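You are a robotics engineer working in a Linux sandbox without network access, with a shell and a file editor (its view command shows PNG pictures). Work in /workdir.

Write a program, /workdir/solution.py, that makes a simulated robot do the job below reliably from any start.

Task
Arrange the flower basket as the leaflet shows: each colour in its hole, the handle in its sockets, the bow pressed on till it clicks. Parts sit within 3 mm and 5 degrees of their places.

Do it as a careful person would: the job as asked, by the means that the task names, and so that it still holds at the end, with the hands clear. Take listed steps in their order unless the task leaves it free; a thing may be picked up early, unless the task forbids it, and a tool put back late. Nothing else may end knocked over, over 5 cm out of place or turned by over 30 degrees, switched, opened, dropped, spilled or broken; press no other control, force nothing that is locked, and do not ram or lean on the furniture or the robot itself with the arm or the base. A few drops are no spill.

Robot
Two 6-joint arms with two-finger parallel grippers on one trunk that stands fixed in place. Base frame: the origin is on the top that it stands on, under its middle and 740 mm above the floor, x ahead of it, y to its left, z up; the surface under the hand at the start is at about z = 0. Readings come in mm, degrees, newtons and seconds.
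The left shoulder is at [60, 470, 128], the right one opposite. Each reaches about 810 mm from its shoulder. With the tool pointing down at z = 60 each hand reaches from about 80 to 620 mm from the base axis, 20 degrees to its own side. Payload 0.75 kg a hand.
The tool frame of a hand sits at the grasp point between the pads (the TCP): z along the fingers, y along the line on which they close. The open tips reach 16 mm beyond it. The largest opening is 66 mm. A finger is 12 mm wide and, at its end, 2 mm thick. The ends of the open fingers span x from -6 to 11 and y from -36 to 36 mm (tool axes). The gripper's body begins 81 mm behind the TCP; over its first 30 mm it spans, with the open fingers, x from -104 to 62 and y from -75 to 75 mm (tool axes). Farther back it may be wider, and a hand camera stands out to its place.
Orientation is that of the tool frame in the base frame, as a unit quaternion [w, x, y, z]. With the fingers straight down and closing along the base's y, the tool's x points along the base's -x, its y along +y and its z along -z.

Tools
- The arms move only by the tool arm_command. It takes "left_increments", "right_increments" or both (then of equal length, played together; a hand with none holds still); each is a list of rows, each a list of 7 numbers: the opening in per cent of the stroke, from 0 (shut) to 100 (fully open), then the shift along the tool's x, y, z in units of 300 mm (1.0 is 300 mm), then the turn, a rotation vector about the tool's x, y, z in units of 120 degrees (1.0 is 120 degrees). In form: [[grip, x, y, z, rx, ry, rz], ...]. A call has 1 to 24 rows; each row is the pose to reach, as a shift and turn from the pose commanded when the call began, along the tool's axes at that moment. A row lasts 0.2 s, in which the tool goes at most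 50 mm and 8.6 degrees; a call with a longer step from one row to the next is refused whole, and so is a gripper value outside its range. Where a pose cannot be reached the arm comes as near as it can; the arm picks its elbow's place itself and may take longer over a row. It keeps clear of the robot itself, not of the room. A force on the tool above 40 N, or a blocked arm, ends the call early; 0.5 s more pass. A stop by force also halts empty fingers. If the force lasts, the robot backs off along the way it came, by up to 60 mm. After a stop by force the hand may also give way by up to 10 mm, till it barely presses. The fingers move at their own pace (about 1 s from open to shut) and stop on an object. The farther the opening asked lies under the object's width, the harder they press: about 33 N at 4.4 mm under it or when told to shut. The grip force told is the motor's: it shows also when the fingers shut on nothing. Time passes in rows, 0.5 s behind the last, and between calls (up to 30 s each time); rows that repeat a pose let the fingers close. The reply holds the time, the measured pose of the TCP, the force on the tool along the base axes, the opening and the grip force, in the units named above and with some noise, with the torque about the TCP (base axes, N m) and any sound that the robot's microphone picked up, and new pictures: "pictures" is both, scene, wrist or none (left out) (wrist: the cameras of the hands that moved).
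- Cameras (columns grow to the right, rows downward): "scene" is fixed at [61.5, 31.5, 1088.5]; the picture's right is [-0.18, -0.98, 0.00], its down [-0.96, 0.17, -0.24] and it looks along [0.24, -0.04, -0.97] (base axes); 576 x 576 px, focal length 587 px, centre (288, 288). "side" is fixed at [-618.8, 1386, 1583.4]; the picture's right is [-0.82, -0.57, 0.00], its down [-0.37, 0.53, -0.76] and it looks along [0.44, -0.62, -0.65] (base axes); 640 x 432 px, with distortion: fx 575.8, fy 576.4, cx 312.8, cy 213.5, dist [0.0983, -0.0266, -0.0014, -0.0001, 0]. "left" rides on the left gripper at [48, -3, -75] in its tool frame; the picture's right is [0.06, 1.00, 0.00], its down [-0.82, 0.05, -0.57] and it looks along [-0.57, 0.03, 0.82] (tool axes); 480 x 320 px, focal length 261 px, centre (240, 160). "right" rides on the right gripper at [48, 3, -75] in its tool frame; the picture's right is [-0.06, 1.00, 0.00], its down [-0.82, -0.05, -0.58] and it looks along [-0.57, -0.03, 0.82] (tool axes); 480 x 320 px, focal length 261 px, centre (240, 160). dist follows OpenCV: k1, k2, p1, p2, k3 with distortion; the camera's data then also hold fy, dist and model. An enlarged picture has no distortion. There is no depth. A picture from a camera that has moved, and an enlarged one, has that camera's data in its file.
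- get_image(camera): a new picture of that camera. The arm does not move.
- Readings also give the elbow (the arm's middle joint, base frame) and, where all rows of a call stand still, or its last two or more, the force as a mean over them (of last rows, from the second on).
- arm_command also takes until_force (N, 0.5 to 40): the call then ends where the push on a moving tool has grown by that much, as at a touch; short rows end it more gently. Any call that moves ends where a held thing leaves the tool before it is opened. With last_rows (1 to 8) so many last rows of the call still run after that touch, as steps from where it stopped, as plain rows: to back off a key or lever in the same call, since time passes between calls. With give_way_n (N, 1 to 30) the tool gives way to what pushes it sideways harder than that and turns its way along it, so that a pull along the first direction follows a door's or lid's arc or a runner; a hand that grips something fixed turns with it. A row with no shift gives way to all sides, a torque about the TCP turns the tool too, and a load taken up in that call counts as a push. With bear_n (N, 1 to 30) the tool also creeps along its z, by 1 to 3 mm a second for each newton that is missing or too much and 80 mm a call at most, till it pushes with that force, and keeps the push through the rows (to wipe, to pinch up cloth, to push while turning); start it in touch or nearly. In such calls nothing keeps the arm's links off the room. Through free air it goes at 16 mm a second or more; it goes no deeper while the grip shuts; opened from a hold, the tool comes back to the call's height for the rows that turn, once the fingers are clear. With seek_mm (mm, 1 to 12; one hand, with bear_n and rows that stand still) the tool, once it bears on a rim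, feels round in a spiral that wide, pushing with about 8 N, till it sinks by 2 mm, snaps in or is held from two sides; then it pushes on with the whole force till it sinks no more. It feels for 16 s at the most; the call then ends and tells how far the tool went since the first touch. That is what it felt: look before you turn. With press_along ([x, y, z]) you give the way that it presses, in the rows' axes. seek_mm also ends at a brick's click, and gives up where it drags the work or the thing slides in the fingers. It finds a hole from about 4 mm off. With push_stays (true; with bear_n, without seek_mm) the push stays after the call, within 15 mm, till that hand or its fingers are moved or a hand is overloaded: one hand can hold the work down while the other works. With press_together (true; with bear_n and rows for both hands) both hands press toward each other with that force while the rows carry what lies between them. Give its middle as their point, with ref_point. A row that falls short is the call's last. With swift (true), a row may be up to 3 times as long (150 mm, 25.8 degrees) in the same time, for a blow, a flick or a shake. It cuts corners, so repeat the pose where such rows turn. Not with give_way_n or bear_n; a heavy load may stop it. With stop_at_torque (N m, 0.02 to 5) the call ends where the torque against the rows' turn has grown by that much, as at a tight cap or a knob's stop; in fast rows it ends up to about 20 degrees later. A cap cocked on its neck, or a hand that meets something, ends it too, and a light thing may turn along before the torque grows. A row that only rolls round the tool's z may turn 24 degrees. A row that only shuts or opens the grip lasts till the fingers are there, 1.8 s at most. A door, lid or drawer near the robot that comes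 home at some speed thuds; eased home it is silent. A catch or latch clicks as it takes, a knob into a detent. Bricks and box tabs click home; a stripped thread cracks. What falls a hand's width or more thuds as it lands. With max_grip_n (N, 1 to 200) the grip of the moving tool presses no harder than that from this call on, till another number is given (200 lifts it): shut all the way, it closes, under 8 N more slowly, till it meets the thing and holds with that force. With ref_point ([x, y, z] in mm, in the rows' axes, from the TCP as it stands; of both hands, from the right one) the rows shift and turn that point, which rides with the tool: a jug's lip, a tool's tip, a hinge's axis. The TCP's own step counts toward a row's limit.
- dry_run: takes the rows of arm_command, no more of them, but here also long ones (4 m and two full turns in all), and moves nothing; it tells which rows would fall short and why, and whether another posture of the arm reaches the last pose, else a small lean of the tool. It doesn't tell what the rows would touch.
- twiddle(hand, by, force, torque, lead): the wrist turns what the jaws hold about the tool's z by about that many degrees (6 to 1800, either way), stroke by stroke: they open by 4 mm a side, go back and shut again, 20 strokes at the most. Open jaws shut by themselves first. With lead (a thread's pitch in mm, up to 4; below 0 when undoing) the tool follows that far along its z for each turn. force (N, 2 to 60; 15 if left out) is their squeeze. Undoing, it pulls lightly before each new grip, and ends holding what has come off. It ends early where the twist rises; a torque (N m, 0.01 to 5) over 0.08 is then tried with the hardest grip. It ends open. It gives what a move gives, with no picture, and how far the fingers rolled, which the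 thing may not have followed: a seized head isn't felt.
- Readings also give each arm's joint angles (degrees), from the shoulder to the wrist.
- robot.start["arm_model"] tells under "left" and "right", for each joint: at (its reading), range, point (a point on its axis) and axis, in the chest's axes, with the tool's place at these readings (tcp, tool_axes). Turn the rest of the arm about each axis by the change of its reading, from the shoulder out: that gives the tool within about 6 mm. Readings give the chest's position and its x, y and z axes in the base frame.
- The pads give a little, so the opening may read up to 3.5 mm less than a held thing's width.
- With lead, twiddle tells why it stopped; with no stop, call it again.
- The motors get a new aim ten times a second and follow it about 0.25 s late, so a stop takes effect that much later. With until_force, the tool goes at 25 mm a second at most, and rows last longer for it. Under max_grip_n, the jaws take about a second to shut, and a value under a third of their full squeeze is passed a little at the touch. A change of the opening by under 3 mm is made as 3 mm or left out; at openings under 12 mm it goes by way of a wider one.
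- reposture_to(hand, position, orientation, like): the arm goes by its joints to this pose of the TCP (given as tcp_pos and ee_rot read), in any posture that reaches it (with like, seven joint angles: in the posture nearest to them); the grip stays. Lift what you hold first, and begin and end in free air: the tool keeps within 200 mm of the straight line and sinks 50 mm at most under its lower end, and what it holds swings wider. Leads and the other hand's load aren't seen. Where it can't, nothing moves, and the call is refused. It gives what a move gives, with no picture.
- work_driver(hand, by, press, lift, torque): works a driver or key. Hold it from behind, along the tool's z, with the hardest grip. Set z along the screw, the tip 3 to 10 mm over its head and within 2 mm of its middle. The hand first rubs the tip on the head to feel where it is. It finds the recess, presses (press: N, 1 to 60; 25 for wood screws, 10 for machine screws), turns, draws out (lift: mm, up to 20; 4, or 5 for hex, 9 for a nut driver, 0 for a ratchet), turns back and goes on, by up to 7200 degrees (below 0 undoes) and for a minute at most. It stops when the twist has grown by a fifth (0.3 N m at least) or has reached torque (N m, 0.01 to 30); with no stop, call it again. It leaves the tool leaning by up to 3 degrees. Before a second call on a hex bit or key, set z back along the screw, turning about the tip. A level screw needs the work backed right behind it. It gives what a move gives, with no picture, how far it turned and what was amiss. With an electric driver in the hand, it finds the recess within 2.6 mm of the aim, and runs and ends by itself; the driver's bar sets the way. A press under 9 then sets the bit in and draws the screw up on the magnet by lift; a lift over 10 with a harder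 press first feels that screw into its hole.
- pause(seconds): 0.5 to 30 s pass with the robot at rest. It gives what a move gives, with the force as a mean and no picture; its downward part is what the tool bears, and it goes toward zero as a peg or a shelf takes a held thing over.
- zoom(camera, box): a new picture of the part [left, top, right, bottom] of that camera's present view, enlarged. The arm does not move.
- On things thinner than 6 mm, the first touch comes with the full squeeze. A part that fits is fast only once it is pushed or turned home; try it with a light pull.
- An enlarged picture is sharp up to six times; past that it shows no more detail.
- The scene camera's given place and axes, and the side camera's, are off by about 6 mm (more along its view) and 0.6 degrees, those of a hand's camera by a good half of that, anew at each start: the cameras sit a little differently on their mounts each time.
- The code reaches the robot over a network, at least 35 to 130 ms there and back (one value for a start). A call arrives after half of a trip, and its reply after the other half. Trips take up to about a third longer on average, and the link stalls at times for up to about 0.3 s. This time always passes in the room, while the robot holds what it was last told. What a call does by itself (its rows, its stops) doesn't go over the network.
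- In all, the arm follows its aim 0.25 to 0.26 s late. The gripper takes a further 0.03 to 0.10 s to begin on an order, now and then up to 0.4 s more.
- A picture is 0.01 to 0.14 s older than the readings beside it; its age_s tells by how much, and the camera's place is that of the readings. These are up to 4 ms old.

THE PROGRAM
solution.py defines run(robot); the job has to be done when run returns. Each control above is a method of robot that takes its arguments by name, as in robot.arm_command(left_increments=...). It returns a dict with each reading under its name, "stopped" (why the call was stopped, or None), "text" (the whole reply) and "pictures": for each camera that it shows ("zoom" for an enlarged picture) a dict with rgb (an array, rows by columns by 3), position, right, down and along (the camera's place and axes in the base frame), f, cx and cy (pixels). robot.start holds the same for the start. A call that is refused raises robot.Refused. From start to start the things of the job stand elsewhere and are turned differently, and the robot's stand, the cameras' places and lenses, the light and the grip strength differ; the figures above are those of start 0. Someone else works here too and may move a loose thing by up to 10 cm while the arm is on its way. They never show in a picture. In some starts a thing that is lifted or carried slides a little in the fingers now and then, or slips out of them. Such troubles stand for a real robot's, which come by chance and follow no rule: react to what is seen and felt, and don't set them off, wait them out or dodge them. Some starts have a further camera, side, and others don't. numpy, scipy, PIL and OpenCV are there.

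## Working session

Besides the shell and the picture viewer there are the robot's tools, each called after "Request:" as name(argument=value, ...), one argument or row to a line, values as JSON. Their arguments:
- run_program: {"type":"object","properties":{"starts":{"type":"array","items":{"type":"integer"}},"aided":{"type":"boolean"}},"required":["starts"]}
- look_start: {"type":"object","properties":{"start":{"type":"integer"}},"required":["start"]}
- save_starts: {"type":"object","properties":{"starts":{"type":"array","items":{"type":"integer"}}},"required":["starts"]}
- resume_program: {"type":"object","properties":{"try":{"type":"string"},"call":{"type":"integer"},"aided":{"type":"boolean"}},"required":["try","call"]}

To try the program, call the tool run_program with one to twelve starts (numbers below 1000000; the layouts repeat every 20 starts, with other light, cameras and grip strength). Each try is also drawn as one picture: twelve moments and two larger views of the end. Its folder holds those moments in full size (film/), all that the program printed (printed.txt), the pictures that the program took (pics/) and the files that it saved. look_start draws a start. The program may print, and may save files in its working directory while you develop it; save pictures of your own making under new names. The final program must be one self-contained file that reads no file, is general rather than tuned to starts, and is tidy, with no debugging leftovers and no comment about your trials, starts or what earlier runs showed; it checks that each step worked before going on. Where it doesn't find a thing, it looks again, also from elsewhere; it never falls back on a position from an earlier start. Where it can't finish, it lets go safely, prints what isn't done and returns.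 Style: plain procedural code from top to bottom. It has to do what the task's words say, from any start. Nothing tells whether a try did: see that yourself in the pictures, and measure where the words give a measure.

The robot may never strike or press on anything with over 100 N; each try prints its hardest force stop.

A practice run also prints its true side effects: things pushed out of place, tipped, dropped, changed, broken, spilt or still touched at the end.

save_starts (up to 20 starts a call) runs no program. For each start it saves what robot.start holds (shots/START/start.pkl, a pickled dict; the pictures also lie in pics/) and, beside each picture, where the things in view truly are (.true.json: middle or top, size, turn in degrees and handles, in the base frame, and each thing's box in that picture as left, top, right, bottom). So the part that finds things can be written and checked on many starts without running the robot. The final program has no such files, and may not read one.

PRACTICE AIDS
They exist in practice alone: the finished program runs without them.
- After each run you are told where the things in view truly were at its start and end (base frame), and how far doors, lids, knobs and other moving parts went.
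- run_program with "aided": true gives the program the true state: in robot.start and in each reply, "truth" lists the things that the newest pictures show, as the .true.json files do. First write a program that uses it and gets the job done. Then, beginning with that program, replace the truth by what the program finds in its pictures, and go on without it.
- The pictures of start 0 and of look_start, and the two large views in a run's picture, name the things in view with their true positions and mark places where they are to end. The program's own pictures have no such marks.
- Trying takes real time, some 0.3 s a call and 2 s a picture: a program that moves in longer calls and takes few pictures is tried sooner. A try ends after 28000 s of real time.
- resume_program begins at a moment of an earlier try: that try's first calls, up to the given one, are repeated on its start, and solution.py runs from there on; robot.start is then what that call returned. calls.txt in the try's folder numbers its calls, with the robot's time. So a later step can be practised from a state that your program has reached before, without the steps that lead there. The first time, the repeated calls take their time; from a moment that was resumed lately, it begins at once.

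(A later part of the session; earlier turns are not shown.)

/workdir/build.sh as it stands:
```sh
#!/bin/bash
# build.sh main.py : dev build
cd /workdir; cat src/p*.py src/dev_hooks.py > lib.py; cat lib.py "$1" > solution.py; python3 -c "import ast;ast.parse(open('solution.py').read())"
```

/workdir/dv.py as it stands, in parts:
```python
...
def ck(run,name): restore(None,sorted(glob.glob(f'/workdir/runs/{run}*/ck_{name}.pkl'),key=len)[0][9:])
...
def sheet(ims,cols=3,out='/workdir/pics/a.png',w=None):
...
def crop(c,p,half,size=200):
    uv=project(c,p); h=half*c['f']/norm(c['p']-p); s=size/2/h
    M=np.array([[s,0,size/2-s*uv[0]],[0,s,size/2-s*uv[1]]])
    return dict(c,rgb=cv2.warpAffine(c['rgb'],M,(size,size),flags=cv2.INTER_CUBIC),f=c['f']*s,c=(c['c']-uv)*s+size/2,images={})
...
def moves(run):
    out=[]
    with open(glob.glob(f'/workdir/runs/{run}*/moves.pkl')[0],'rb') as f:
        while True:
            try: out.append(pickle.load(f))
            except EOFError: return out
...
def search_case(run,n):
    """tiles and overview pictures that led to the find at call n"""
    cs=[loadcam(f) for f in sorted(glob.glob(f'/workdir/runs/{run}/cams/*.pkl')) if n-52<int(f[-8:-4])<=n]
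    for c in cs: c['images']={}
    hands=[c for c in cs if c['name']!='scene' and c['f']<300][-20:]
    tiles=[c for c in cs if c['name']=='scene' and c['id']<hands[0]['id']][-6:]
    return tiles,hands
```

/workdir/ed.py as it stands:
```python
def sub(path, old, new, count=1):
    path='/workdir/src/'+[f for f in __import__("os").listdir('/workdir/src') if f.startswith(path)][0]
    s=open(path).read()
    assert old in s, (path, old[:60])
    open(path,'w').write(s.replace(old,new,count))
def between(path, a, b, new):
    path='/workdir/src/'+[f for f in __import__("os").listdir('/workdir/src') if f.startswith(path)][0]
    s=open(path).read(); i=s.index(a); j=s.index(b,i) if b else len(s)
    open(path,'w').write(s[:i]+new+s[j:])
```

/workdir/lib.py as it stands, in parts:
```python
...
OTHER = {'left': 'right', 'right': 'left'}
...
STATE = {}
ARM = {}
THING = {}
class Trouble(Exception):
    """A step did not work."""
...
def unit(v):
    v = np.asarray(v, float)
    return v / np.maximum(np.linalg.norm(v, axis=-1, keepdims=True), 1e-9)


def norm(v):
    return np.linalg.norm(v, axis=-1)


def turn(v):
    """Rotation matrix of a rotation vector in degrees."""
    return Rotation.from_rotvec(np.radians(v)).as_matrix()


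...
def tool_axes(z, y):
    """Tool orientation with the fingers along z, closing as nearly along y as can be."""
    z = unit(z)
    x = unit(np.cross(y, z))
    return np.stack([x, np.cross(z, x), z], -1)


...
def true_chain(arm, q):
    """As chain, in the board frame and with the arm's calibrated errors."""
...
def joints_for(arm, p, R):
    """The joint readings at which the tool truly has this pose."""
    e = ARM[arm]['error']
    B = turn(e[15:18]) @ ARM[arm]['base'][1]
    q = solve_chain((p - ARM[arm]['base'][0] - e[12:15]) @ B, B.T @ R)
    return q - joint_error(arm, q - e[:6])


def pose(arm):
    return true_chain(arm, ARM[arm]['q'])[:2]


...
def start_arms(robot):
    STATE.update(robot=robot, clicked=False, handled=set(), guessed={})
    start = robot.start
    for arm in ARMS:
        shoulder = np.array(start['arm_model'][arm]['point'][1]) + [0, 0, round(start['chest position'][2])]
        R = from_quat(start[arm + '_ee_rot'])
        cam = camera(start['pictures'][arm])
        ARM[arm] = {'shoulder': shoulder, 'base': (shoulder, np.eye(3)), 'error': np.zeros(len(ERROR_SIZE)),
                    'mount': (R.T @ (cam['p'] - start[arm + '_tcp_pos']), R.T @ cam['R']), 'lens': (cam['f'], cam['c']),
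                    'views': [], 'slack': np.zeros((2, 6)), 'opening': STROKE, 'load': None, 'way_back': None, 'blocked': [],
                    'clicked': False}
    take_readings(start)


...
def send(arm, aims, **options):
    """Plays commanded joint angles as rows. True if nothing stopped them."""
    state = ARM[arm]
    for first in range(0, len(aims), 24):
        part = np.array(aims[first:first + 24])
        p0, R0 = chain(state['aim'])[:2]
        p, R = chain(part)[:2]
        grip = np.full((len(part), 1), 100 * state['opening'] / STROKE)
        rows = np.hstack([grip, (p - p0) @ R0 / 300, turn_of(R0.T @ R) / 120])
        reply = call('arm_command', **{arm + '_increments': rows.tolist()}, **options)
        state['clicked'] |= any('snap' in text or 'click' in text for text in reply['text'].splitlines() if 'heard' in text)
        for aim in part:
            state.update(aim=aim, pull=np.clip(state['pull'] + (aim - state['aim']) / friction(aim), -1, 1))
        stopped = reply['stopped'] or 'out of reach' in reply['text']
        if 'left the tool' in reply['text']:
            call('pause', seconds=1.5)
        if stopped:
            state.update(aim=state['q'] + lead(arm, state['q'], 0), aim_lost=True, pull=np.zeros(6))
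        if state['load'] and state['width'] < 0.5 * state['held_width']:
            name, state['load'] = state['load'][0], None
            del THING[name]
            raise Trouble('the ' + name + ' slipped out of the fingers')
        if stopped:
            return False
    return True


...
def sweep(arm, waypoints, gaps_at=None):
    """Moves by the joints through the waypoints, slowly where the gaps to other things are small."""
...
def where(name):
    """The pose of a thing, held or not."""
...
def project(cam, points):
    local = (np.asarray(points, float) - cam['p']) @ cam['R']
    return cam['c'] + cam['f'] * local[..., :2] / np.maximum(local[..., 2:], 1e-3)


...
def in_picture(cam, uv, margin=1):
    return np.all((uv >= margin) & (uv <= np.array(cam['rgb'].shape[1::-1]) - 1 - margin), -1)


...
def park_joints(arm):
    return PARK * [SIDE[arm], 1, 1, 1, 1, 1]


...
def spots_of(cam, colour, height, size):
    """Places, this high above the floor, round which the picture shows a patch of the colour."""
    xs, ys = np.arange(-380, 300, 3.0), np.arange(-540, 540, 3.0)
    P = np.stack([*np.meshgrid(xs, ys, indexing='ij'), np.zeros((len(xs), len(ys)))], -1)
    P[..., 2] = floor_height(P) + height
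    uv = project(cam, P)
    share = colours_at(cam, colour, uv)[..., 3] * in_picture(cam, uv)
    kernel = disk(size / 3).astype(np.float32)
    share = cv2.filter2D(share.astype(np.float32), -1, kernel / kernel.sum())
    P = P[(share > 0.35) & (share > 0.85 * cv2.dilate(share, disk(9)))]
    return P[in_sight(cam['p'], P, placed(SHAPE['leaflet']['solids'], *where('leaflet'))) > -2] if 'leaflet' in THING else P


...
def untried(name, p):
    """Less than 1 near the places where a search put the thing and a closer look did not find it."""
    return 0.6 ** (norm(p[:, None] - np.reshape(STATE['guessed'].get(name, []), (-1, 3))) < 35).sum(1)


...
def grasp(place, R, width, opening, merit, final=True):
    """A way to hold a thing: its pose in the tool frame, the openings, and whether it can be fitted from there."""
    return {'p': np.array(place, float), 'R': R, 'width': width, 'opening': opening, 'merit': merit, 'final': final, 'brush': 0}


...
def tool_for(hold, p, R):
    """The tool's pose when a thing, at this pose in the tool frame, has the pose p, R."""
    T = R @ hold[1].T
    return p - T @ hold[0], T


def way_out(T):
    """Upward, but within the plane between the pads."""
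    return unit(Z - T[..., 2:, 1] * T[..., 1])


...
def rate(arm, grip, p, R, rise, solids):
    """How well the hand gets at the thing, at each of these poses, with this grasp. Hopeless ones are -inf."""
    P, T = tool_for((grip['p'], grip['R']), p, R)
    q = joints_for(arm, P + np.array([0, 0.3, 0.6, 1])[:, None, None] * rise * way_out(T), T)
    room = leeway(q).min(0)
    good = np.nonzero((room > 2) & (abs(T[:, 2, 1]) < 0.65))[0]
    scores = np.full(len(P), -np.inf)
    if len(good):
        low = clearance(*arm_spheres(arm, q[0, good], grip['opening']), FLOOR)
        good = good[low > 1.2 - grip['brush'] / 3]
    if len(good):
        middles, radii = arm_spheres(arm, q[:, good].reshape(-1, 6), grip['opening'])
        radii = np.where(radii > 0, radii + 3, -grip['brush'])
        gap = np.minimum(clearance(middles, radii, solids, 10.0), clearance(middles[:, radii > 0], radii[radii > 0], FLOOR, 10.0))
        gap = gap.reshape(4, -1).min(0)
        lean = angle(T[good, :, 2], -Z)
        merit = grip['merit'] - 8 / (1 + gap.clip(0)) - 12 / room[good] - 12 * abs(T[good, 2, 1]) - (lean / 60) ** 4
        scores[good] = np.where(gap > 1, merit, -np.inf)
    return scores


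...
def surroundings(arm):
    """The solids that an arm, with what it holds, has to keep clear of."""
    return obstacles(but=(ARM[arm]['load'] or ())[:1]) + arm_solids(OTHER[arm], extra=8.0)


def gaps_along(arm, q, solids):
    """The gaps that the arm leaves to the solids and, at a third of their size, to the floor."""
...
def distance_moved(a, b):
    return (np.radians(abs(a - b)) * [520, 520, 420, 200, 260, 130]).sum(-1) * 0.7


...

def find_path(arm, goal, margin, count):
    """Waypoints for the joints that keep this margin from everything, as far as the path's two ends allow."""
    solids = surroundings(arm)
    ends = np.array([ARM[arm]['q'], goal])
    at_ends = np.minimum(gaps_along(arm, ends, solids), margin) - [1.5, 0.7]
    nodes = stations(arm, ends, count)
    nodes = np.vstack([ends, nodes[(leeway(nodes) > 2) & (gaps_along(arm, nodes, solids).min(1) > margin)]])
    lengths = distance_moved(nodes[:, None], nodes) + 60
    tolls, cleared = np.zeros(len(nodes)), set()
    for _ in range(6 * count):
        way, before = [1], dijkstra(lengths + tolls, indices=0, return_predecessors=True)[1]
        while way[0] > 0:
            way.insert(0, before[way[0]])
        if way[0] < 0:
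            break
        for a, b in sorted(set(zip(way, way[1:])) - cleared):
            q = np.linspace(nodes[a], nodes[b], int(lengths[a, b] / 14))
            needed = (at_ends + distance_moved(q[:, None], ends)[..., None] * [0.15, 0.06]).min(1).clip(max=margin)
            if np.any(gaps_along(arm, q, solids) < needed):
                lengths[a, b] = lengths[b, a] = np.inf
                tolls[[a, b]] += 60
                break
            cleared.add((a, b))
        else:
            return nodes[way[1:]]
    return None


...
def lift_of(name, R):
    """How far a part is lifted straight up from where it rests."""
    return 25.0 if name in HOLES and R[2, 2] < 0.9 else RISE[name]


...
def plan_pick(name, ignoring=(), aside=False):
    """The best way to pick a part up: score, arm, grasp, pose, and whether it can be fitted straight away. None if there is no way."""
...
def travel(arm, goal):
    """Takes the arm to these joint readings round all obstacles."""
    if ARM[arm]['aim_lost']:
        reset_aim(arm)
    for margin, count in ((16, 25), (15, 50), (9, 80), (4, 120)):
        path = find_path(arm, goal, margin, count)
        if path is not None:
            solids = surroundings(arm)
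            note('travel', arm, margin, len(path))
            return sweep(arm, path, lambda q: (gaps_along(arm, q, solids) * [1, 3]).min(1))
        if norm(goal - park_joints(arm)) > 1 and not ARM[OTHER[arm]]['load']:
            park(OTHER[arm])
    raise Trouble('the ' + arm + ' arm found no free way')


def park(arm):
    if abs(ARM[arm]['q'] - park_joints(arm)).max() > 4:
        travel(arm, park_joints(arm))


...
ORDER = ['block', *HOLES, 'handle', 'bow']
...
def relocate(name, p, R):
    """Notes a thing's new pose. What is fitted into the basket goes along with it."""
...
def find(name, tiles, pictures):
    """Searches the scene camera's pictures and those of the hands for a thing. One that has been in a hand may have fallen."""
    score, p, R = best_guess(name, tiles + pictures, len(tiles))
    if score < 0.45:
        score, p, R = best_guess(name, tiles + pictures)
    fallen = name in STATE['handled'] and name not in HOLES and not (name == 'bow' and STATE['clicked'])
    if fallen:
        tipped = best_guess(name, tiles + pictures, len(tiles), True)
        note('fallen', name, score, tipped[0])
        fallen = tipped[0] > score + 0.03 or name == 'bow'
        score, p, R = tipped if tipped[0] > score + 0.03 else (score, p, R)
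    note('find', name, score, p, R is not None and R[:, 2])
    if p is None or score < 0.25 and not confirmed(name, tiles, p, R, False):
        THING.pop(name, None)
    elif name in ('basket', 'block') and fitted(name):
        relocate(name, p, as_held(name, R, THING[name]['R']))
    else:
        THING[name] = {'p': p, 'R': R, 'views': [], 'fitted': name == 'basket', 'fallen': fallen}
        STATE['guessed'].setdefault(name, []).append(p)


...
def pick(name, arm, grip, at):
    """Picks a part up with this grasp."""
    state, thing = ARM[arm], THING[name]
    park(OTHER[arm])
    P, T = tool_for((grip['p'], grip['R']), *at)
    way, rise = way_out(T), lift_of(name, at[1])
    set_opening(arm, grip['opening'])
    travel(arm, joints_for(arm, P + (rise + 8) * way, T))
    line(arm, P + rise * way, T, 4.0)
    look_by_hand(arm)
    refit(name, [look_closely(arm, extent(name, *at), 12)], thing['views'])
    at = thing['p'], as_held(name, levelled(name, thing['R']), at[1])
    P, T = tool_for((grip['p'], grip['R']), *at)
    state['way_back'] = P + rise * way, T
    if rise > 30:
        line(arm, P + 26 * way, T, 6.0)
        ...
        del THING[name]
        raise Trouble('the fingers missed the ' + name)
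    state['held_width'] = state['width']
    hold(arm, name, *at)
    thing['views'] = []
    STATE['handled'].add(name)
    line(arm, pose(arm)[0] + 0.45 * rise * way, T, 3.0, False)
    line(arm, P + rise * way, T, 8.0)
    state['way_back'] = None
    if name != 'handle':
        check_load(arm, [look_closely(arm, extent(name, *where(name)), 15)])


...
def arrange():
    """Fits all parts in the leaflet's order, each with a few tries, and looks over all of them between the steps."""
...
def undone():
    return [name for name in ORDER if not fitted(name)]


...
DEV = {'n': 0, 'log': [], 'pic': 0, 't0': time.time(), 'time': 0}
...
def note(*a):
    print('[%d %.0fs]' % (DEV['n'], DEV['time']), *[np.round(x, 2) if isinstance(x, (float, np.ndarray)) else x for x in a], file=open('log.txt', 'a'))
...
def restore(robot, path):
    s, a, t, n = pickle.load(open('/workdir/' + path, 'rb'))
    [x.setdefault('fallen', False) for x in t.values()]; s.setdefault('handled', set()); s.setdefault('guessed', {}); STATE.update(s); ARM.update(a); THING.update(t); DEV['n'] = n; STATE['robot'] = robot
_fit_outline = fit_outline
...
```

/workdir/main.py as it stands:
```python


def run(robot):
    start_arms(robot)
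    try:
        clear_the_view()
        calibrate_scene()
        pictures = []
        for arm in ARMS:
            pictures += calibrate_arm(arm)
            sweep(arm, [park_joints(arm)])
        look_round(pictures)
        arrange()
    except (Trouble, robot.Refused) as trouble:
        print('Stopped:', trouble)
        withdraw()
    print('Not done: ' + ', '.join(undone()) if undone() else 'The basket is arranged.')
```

View /workdir/start0/pics/000_side.png

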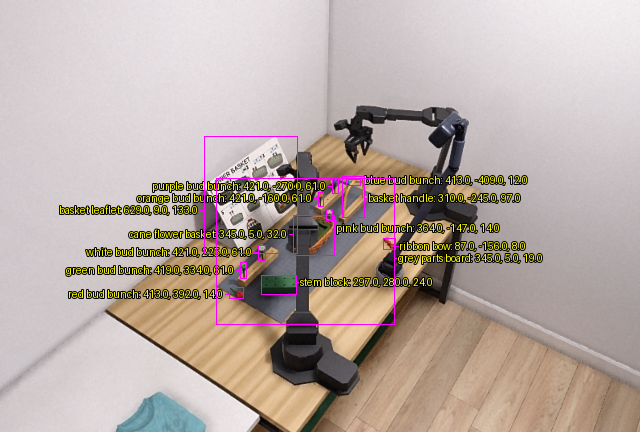

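```bash
cd /workdir && cat > /tmp/p.py <<'EOF'
from ed import *
sub('p1',"guessed={}","refuted={}")
sub('dev',"s.setdefault('guessed', {})","s.setdefault('refuted', {})")
sub('p4',"STATE['guessed'].get(name, [])","STATE['refuted'].get(name, [])")
sub('p4',"xs, ys = np.arange(-380, 300, 3.0), np.arange(-540, 540, 3.0)","xs, ys = np.arange(-380, 300, 3.0), np.arange(-720, 720, 3.0)")
sub('p6',"""        THING.pop(name, None)
    elif name in""","""        THING.pop(name, None)
        STATE['refuted'].pop(name, None)
    elif name in""")
sub('p6',"""        STATE['guessed'].setdefault(name, []).append(p)
""","")
sub('p6',"""        del THING[name]
        raise Trouble('the ' + name + ' is not where it was')
    relocate(name, p, R)
    thing['views'] = every[:4]
    STATE['guessed'].pop(name, None)
""","""        STATE['refuted'].setdefault(name, []).extend([THING.pop(name)['p']] * (not thing['views']))
        raise Trouble('the ' + name + ' is not where it was')
    relocate(name, p, R)
    thing['views'] = every[:4]
    STATE['refuted'].pop(name, None)
""")
sub('p5','''def find_path(arm, goal, margin, count):
    """Waypoints for the joints that keep this margin from everything, as far as the path's two ends allow."""
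    solids = surroundings(arm)
    ends = np.array([ARM[arm]['q'], goal])
''','''def way_into_the_open(arm, q):
    """Joint readings that lead in small steps from these out of a tight spot, as far as they get."""
    random, solids = np.random.default_rng(0), surroundings(arm)
    gaps = gaps_along(arm, q[None], solids)
    least, ways, steps = np.minimum(gaps[0] - [1, 0.5], [3, 1.2]), q[None, None], np.zeros((1, 6))
    while gaps[0].min() < 18 and ways.shape[1] < 40:
        parents = random.integers(len(ways), size=200)
        tried = unit(steps[parents] + random.normal(0, 0.45, (200, 6)))
        p, R = true_chain(arm, ways[parents, -1])[:2]
        ends = joints_for(arm, p + 8 * tried[:, :3], turn(3 * tried[:, 3:]) @ R)
        gaps = gaps_along(arm, ends, solids)
        best = np.argsort(-gaps.min(1) - 0.15 * p[:, 2] - 1.2 * tried[:, 2])
        best = best[((gaps > least).all(1) & (distance_moved(ends, ways[parents, -1]) < 80))[best]][:15]
        if not len(best):
            break
        ways, steps, gaps = np.concatenate([ways[parents], ends[:, None]], 1)[best], tried[best], gaps[best]
    return ways[0]


def find_path(arm, ends, margin, count):
    """Waypoints for the joints that keep this margin from everything, as far as the path's two ends allow."""
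    solids = surroundings(arm)
''')
between('p6',"    for margin, count in ((16, 25)","def park(arm)",'''    for margin, count in ((16, 25), (15, 50), (9, 80), (4, 120)):
        out, into = [way_into_the_open(arm, q) if margin < 10 else q[None] for q in (ARM[arm]['q'], goal)]
        path = find_path(arm, np.array([out[-1], into[-1]]), margin, count)
        if path is not None:
            solids = surroundings(arm)
            note('travel', arm, margin, len(path), len(out), len(into))
            return sweep(arm, np.vstack([out[1:], path, into[-2::-1]]), lambda q: (gaps_along(arm, q, solids) * [1, 3]).min(1))
        if norm(goal - park_joints(arm)) > 1 and not ARM[OTHER[arm]]['load']:
            park(OTHER[arm])
    raise Trouble('the ' + arm + ' arm found no free way')


''')
EOF
python3 /tmp/p.py && ./build.sh main.py && grep -n "find_path(" t*.py e*.py src/*.py | grep -v "^src" | head
cat > t51.py <<'EOF'
from dv import *
def trial(arm,goal):
    for margin,count in ((16, 25), (15, 50), (9, 80), (4, 120)):
        t=time.time()
        out, into = [way_into_the_open(arm, q) if margin < 10 else q[None] for q in (ARM[arm]['q'], goal)]
        t1=time.time()
        path = find_path(arm, np.array([out[-1], into[-1]]), margin, count)
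        print(margin,len(out),len(into),None if path is None else len(path),'%.1f %.1f'%(t1-t,time.time()-t1))
        if path is not None:
            for w in (out,into):
                if len(w)>1:
                    print(np.c_[true_chain(arm,w)[0],gaps_along(arm,w,surroundings(arm)),w].round(1))
            return
ck('033_start1','blue3')
name='blue'
s,arm,grip,at,ready=plan_pick(name)
P,T=tool_for((grip['p'],grip['R']),*at)
way,rise=way_out(T),lift_of(name,at[1])
ARM[arm]['opening']=grip['opening'];ARM[arm]['width']=grip['opening']
trial(arm,joints_for(arm,P+(rise+8)*way,T))
ARM[arm]['q']=joints_for(arm,P+rise*way,T); ARM[arm]['load']=(name,grip['p'],grip['R']); ARM[arm]['opening']=0; ARM[arm]['width']=7
trial(arm,park_joints(arm))
THING.clear()
ck('033_start19','orange2')
arm='right'
ARM[arm]['q']=[m for m in moves('033_start19') if m['arm']==arm][-1]['q']
ARM[arm]['opening']=0;ARM[arm]['width']=20
T=pose(arm)[1]
ARM[arm]['load']=('orange',np.array([2.9,-.4,8.4]),T.T@tool_axes(np.array([0.01,-.99,.1]),X))
trial(arm,park_joints(arm))
EOF
python3 t51.py
```

```text
t21.py:17:            t=time.time(); r=find_path('right',goal,margin,count); print(margin,count,None if r is None else len(r),'%.1f'%(time.time()-t))
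16 1 1 None 0.0 1.7
15 1 1 None 0.0 3.8
9 1 8 1 0.1 0.5
[[  46.6 -281.6   76.     1.9   17.1   35.9   10.   108.3  -13.9   60.2   34.5]
 [  50.9 -282.7   78.8    5.2   18.1   35.    11.4  105.6  -12.6   63.3   32.1]
 [  51.3 -282.1   84.7    5.9   20.    35.5   11.6  104.1  -13.4   65.6   31.3]
 [  50.  -281.4   89.8    7.1   21.8   35.6   12.   102.5  -13.    68.4   29.4]
 [  46.9 -282.    95.1    7.9   23.6   35.5   11.6  101.8  -12.    70.2   27.1]
 [  46.2 -283.3  101.8   12.6   25.9   35.1   11.5  100.6  -11.3   72.5   25.2]
 [  43.5 -285.1  108.    14.9   28.    35.1   10.4  100.9  -11.2   73.1   23.6]
 [  40.7 -287.   114.6   19.9   30.    34.9    9.8  100.3  -10.8   74.9   22.4]]
16 1 1 1 0.0 0.2
16 1 1 None 0.0 2.7
15 1 1 None 0.0 5.6
9 9 1 2 0.1 0.7
[[-115.6 -184.4   55.4    2.3   10.7   28.7  -15.2  148.1   40.7   41.6   84.3]
 [-123.2 -185.4   55.8    8.2   10.8   29.2  -16.9  149.7   41.6   41.2   84.9]
 [-129.4 -183.7   59.5    9.6   11.9   31.4  -18.6  149.8   38.9   41.3   88.9]
 [-133.8 -177.9   62.8   10.6   12.9   33.6  -19.2  149.4   38.    41.3   92. ]
 [-137.4 -172.2   64.9   12.2   13.5   36.3  -19.9  149.3   36.7   39.9   94.5]
 [-139.  -169.7   69.8   14.1   14.5   38.5  -21.   148.6   33.1   39.9   98.3]
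 [-141.5 -167.3   74.4   17.4   15.9   39.4  -21.5  147.7   31.7   41.2   98.6]
 [-144.9 -166.6   79.2   17.7   17.9   39.7  -23.   148.    32.1   41.7   97.2]
 [-147.7 -161.3   84.    19.8   19.8   41.1  -23.2  147.2   31.7   42.3   98.4]]
```

```bash
cd /workdir && cat > /tmp/p.py <<'EOF'
from ed import *
sub('p1',"""'blocked': [],
                    'clicked': False}""","""'blocked': [],
                    'tried': np.zeros((0, 6)), 'clicked': False}""")
sub('dev',"ARM.update(a);","ARM.update(a); [x.setdefault('tried', np.zeros((0, 6))) for x in a.values()];")
sub('p5',"""        scores[good] = np.where(gap > 1, merit, -np.inf)
""","""        failures = (distance_moved(q[0, good, None], ARM[arm]['tried']) < 120).sum(1)
        scores[good] = np.where(gap > 1, merit - 3 * failures, -np.inf)
""")
sub('p5','''with this grasp. Hopeless ones are -inf."""''','''with this grasp. Hopeless ones are -inf.

    A pose counts for less if the hand has just failed at a like one.
    """''')
sub('p6',"""    way, rise = way_out(T), lift_of(name, at[1])
""","""    way, rise = way_out(T), lift_of(name, at[1])
    state['tried'] = np.vstack([state['tried'], joints_for(arm, P, T)])
""")
sub('p6',"""    state['way_back'] = None
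    if name != 'handle':
        check_load""","""    state.update(way_back=None, tried=np.zeros((0, 6)))
    if name != 'handle':
        check_load""")
EOF
python3 /tmp/p.py && ./build.sh main.py
grep "find green\|find orange" runs/033_start13/log.txt runs/033_start3/log.txt
cat > t52.py <<'EOF'
from dv import *
ck('033_start13','green3')
import re
n=int(re.search(r'\[(\d+)',[l for l in open('runs/033_start13/log.txt') if 'find green' in l][1]).group(1))
tiles,hands=search_case('033_start13',n)
p=np.array([-3,553,8.])
ims=[]
for c in tiles+hands:
    if in_picture(c,project(c,p),5): ims.append(dict(crop(c,p,120,260),tag=c['name']))
if ims: sheet(ims,6)
print(len(ims))
THING.pop('green',None); STATE['handled'].add('green')
t=time.time(); find('green',tiles,hands); print(THING.get('green',{}).get('p'),time.time()-t)
THING.clear(); ck('033_start3','orange2')
tiles,hands=search_case('033_start3',1480)
t=time.time(); find('orange',tiles,hands); print(THING.get('orange',{}).get('p'),time.time()-t)
os.system('tail -2 log.txt')
EOF
python3 t52.py
```

```text
runs/033_start13/log.txt:[112 87s] find green 0.63 [ 74.17 328.6   96.78] [ 0.   -0.02  1.  ]
runs/033_start13/log.txt:[112 87s] find orange 0.76 [  75.97 -165.2    98.61] [ 0.   -0.01  1.  ]
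runs/033_start13/log.txt:[746 1026s] find orange 0.51 [ 165.84 -197.24   11.25] [ 0.88 -0.3  -0.36]
runs/033_start13/log.txt:[1381 2000s] find green 0.19 [36.09 41.31 56.76] [ 0.09  0.99 -0.11]
runs/033_start13/log.txt:[1441 2117s] find green 0.18 [13.89 36.43 81.35] [-0.21  0.95  0.23]
runs/033_start13/log.txt:[1501 2232s] find green 0.19 [19.09 35.34 82.67] [-0.13  0.96  0.24]
runs/033_start13/log.txt:[1561 2349s] find green 0.19 [  1.18  55.14 111.17] [-0.41  0.64  0.65]
runs/033_start13/log.txt:[1621 2463s] find green 0.2 [18.26 34.71 81.74] [-0.15  0.96  0.25]
runs/033_start3/log.txt:[94 87s] find green 0.65 [ 72.29 327.73 100.57] [-0.03 -0.03  1.  ]
runs/033_start3/log.txt:[94 87s] find orange 0.84 [  76.51 -165.14   98.72] [ 0.01 -0.02  1.  ]
runs/033_start3/log.txt:[1236 1935s] find green 0.73 [  71.96 -127.94   17.22] [-0.47 -0.88  0.1 ]
runs/033_start3/log.txt:[1325 2102s] find orange 0.43 [  18.52 -103.63   19.51] [-0.82  0.52 -0.25]
runs/033_start3/log.txt:[1480 2362s] find orange 0.2 [-38.35 -74.78  65.13] [ 0.06 -0.92  0.39]
runs/033_start3/log.txt:[1539 2482s] find orange 0.19 [ 15.58 102.69  51.64] [-0.28  0.94 -0.2 ]
runs/033_start3/log.txt:[1598 2601s] find orange 0.18 [ 18.59 100.85  48.34] [-0.23  0.94 -0.24]
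runs/033_start3/log.txt:[1657 2716s] find orange 0.19 [-13.16 103.61  50.26] [ 0.34  0.9  -0.29]
runs/033_start3/log.txt:[1716 2832s] find orange 0.21 [ 20.29 102.01  50.62] [-0.18  0.97 -0.18]
runs/033_start3/log.txt:[1775 2949s] find orange 0.2 [ 15.59 102.09  52.14] [-0.28  0.94 -0.19]
[1443 0s] find green 0.49 [ -8.08 592.29   9.74] [-0.14  0.99  0.08]
[1540 0s] find orange 0.48 [  19.67 -104.14   19.93] [-0.69  0.65 -0.32]
5
[ -8.08 592.29   9.74] 10.763884782791138
[  19.67 -104.14   19.93] 9.936683654785156
```

```bash
cd /workdir && grep "CHECKPOINT blue" runs/033_start1/log.txt && sed -n 596,600p runs/033_start1/calls.txt | cut -c1-150 && cat > e18.py <<'EOF'


def run(robot):
    restore(robot, 'runs/033_start1/ck_blue2.pkl')
    DEV['limit'] = 9000
    for name in ['pink', 'white', 'purple', 'green', 'orange', 'handle', 'bow']: ORDER.remove(name)
    arrange()
    print(undone())
EOF
./build.sh e18.py
```

```text
[598 844s] CHECKPOINT blue real 1309s
[611 911s] CHECKPOINT blue real 1434s
[624 977s] CHECKPOINT blue real 1550s
[637 1041s] CHECKPOINT blue real 1664s
[650 1111s] CHECKPOINT blue real 1817s
[663 1184s] CHECKPOINT blue real 1961s
596 844.2 s zoom
597 844.3 s zoom
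598 845.4 s get_image
599 845.5 s zoom
600 848.8 s arm_command
```

Request:
resume_program(
  try="033_start1",
  call=598,
  aided=true,
)

```text
start 1: the program ran to its end; ended at 1047 s after 103 calls; force stops 0; side effects: none; picture: runs/034_start1/film.png
truly, at the start (base frame, mm): stem block middle [302.0, 318.0, 24.0], turned 151.0 degrees; red bud bunch middle [478.0, 331.0, 13.0], turned 87.0 degrees; yellow bud bunch middle [386.0, -316.0, 14.0], turned -11.0 degrees; blue bud bunch middle [444.0, -363.0, 14.0], turned -75.0 degrees; pink bud bunch middle [463.0, 191.0, 14.0], turned 137.0 degrees; white bud bunch middle [421.0, 225.0, 61.0], turned -90.0 degrees; purple bud bunch middle [421.0, -270.0, 61.0], turned -90.0 degrees; green bud bunch middle [419.0, 334.0, 61.0], turned -90.0 degrees; orange bud bunch middle [421.0, -160.0, 61.0], turned -90.0 degrees; basket handle middle [310.0, -245.0, 97.0], turned -90.0 degrees; ribbon bow middle [251.0, -274.0, 14.0], turned 46.0 degrees; cane flower basket middle [345.0, 5.0, 32.0], turned -90.0 degrees; grey parts board middle [345.0, 5.0, 19.0], turned -90.0 degrees; basket leaflet middle [622.0, 24.0, 133.0], turned -88.0 degrees
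truly, at the end (base frame, mm): stem block middle [345.0, 5.0, 46.0], turned 90.0 degrees; red bud bunch middle [330.0, 54.0, 73.0], turned -105.0 degrees; yellow bud bunch middle [328.0, 22.0, 73.0], turned 175.0 degrees; blue bud bunch middle [329.0, -11.0, 73.0], turned -115.0 degrees; pink bud bunch middle [463.0, 191.0, 14.0], turned 137.0 degrees; white bud bunch middle [421.0, 225.0, 61.0], turned -90.0 degrees; purple bud bunch middle [420.0, -269.0, 61.0], turned -90.0 degrees; green bud bunch middle [419.0, 334.0, 61.0], turned -90.0 degrees; orange bud bunch middle [421.0, -160.0, 61.0], turned -90.0 degrees; basket handle middle [310.0, -245.0, 97.0], turned -90.0 degrees; ribbon bow middle [251.0, -274.0, 14.0], turned 46.0 degrees
[]
```

```bash
cd /workdir; grep "travel\|plan\|TROUBLE" runs/034_start1/log.txt | cut -c1-160 | head -20; rm -rf runs/*/pics; ./build.sh main.py; cat both.sh; grep -n "guessed\|handled" t10.py t11.py; timeout 560 bash both.sh t11.py | tail -30 | cut -c1-200
```

```text
[618 0s] travel right 16 1 1 1
[621 850s] plan blue -18.94 right [21.19 -0.   23.  ] [ 0.87 -0.    0.5 ] False
[622 884s] travel right 9 1 3 8
[636 907s] travel right 9 3 15 6
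[646 938s] travel right 15 3 1 1
[651 954s] plan blue -5.63 right [2.5 0.  8. ] [-0.71 -0.   -0.71] True
[652 958s] travel right 16 2 1 1
[668 977s] travel right 16 2 1 1
[671 984s] travel left 9 2 1 3
[705 1022s] travel left 9 2 3 1
[707 1041s] travel right 16 1 1 1
export OMP_NUM_THREADS=1 OPENBLAS_NUM_THREADS=1
python3 $1 0 1 2 3 4 5 6 7 8 9 > o1.txt 2>&1 & python3 $1 10 11 12 13 14 15 16 17 18 19 > o2.txt 2>&1; wait; cat o1.txt o2.txt
[ -n "$2" ] && python3 -c "
from dv import *
sheet([np.array(Image.open(f'pics/a{k}.png')) for k in (0,10)],1)"
0 53s red:l-55(-10) pin:[orange]r-50(-12)>r70k(-15)>r40(-5) ora:r45(-5)
1 40s yel:r-25(-9)
2 26s yel:r-55(-8)
3 69s 
4 64s yel:[purple]r-50(-12)>r-110k(-16)>l40(-6) pur:r45(-5)
5 64s yel:[purple]r50(-12)>r80(-14)>r40(-5) pur:r45(-5)
6 40s blu:r-55(-9)
7 56s yel:r-55(-10)
8 14s pin:l-50(-8)
9 53s red:l55(-8) blu:[purple]r-50(-12)>r-110(-15)>r55(-7) pin:r55(-9) pur:r45(-5)
10 38s blu:r-55(-11)
11 35s 
12 30s blu:r-55(-11) pin:r-35(-7)
13 25s 
14 46s 
15 45s 
16 37s 
17 23s blu:r-55(-9)
18 36s 
19 99s yel:[purple]r-50(-13)>r70k(-14)>r40(-5) pur:r45(-6) bow:r-35(-10)
```

```bash
cd /workdir && timeout 575 bash both.sh t10.py | tail -44 | cut -c1-220
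```

```text
0 45s lea 0.75 bas 0.93 blo 0.95 han 0.66 bow 0.82 red 0.85 yel 0.65 blu 0.83 pin 0.80 whi 0.63 pur 0.68 gre 0.69 ora 0.67
1 49s lea 0.77 bas 0.86 blo 0.95 han 0.63 bow 0.81 red 0.54 yel 0.82 blu 0.75 pin 0.60 whi 0.78 pur 0.63 gre 0.72 ora 0.73
2 50s lea 0.74 bas 0.87 blo 0.96 han 0.66 bow 0.83 red 0.78 yel 0.79 blu !1.2/6:0.70 pin 0.87 whi 0.74 pur 0.85 gre 0.69 ora 0.79
3 49s lea 0.75 bas 0.89 blo 0.95 han 0.59 bow 0.83 red 0.71 yel !6.2/15:0.89 blu 0.85 pin 0.89 whi 0.82 pur 0.85 gre 0.69 ora 0.84
4 51s lea 0.75 bas 0.81 blo 0.96 han 0.63 bow 0.85 red 0.95 yel 0.79 blu 0.84 pin 0.69 whi 0.79 pur 0.74 gre 0.76 ora 0.78
5 50s lea !4.7/0:0.71 bas 0.82 blo 0.94 han 0.62 bow 0.59 red 0.71 yel 0.76 blu 0.82 pin 0.69 whi 0.74 pur 0.80 gre 0.68 ora 0.73
6 49s lea 0.69 bas 0.91 blo 0.95 han 0.63 bow 0.68 red 0.84 yel 0.64 blu 0.78 pin 0.72 whi 0.69 pur 0.80 gre 0.69 ora 0.75
7 48s lea 0.69 bas 0.88 blo 0.94 han 0.66 bow 0.74 red 0.91 yel 0.76 blu 0.82 pin 0.66 whi 0.85 pur 0.78 gre 0.69 ora 0.74
8 48s lea 0.73 bas 0.84 blo 0.95 han 0.64 bow 0.80 red 0.70 yel !3.6/6:0.76 blu 0.79 pin 0.76 whi 0.74 pur 0.81 gre 0.63 ora 0.82
9 51s lea 0.71 bas 0.83 blo 0.96 han 0.65 bow 0.85 red 0.58 yel 0.78 blu 0.86 pin 0.89 whi 0.87 pur 0.91 gre 0.82 ora 0.74
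10 48s lea 0.77 bas 0.90 blo 0.97 han 0.66 bow 0.80 red 0.89 yel 0.77 blu 0.76 pin 0.91 whi 0.74 pur 0.83 gre 0.73 ora 0.79
11 48s lea 0.68 bas 0.93 blo 0.96 han 0.63 bow 0.80 red 0.72 yel 0.68 blu 0.79 pin 0.87 whi 0.85 pur 0.82 gre 0.87 ora 0.80
12 50s lea 0.69 bas 0.88 blo 0.96 han 0.65 bow 0.76 red 0.93 yel 0.84 blu 0.85 pin 0.82 whi 0.87 pur 0.87 gre 0.79 ora 0.83
13 48s lea 0.76 bas 0.82 blo 0.92 han 0.62 bow 0.80 red 0.88 yel 0.68 blu 0.82 pin 0.71 whi 0.63 pur 0.77 gre 0.59 ora 0.76
14 48s lea 0.70 bas 0.86 blo 0.94 han 0.64 bow 0.85 red 0.79 yel 0.80 blu !3.4/9:0.69 pin !13.0/31:0.81 whi 0.86 pur 0.87 gre 0.77 ora 0.85
15 51s lea 0.72 bas 0.90 blo 0.96 han 0.66 bow 0.71 red 0.96 yel 0.34 blu 0.86 pin 0.55 whi 0.88 pur 0.88 gre 0.85 ora 0.88
16 48s lea 0.75 bas 0.87 blo 0.95 han 0.63 bow 0.84 red 0.93 yel 0.80 blu 0.69 pin 0.74 whi 0.68 pur 0.73 gre 0.64 ora 0.69
17 48s lea 0.70 bas 0.86 blo 0.96 han 0.65 bow 0.84 red 0.90 yel 0.72 blu 0.78 pin 0.77 whi 0.71 pur 0.67 gre 0.66 ora 0.70
18 51s lea !3.7/0:0.72 bas 0.91 blo 0.95 han 0.67 bow 0.86 red 0.58 yel 0.87 blu 0.73 pin 0.83 whi 0.82 pur 0.65 gre 0.77 ora 0.64
19 50s lea 0.76 bas 0.94 blo 0.98 han 0.66 bow 0.84 red !4.5/9:0.87 yel 0.82 blu 0.88 pin 0.90 whi 0.85 pur 0.82 gre 0.79 ora 0.79
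```

```bash
cd /workdir && cat release.py | head -60; python3 release.py solution.py; wc -l solution.py; grep -n "note(\|checkpoint(\|DEV\|pickle\|open(" solution.py; cp -r src bak/src_035; cp solution.py bak/solution_035.py; md5sum solution.py
```

```text
import ast,glob,re,sys
src=''.join(open(f).read() for f in sorted(glob.glob('/workdir/src/p*.py')))+open('/workdir/main.py').read()
lines=[l for l in src.split('\n') if not re.match(r'\s*(note|checkpoint)\(',l)]
src=re.sub(r'\n{4,}','\n\n\n','\n'.join(lines))
src=re.sub(r'\n+(# -{20,})',r'\n\n\n\1',src)
tree=ast.parse(src)
for f in ast.walk(tree):
    if isinstance(f,ast.FunctionDef):
        st={n.id for n in ast.walk(f) if isinstance(n,ast.Name) and isinstance(n.ctx,ast.Store)}|{a.arg for a in f.args.args}
        ld={n.id for n in ast.walk(f) if isinstance(n,ast.Name) and isinstance(n.ctx,ast.Load)}
        u=st-ld-{'_'}
        if u: print('unused in',f.name,u)
top={n.name for n in tree.body if isinstance(n,(ast.FunctionDef,ast.ClassDef))}|{x.id for n in tree.body if isinstance(n,ast.Assign) for t in n.targets for x in ast.walk(t) if isinstance(x,ast.Name)}
ld={n.id for n in ast.walk(tree) if isinstance(n,ast.Name) and isinstance(n.ctx,ast.Load)}
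print('unused globals',top-ld-{'run'})
import builtins
allst={n.id for n in ast.walk(tree) if isinstance(n,ast.Name) and isinstance(n.ctx,ast.Store)}|{a.arg for n in ast.walk(tree) if isinstance(n,ast.arguments) for a in n.args+[x for x in (n.vararg,n.kwarg) if x]}|{n.name for n in ast.walk(tree) if isinstance(n,(ast.FunctionDef,ast.ClassDef,ast.ExceptHandler))}|{(a.asname or a.name) for n in ast.walk(tree) if isinstance(n,(ast.Import,ast.ImportFrom)) for a in n.names}
print('undefined',ld-allst-set(dir(builtins)))
print('lines',src.count('\n'),'long',sum(len(l)>140 for l in src.split('\n')))
open(sys.argv[1] if len(sys.argv)>1 else '/workdir/release_out.py','w').write(src.rstrip()+'\n')
unused globals set()
undefined set()
lines 2260 long 0
2260 solution.py
1534:def way_into_the_open(arm, q):
1753:        out, into = [way_into_the_open(arm, q) if margin < 10 else q[None] for q in (ARM[arm]['q'], goal)]
493e084a3c9efb62e6491e1157bfb9e5  solution.py
```

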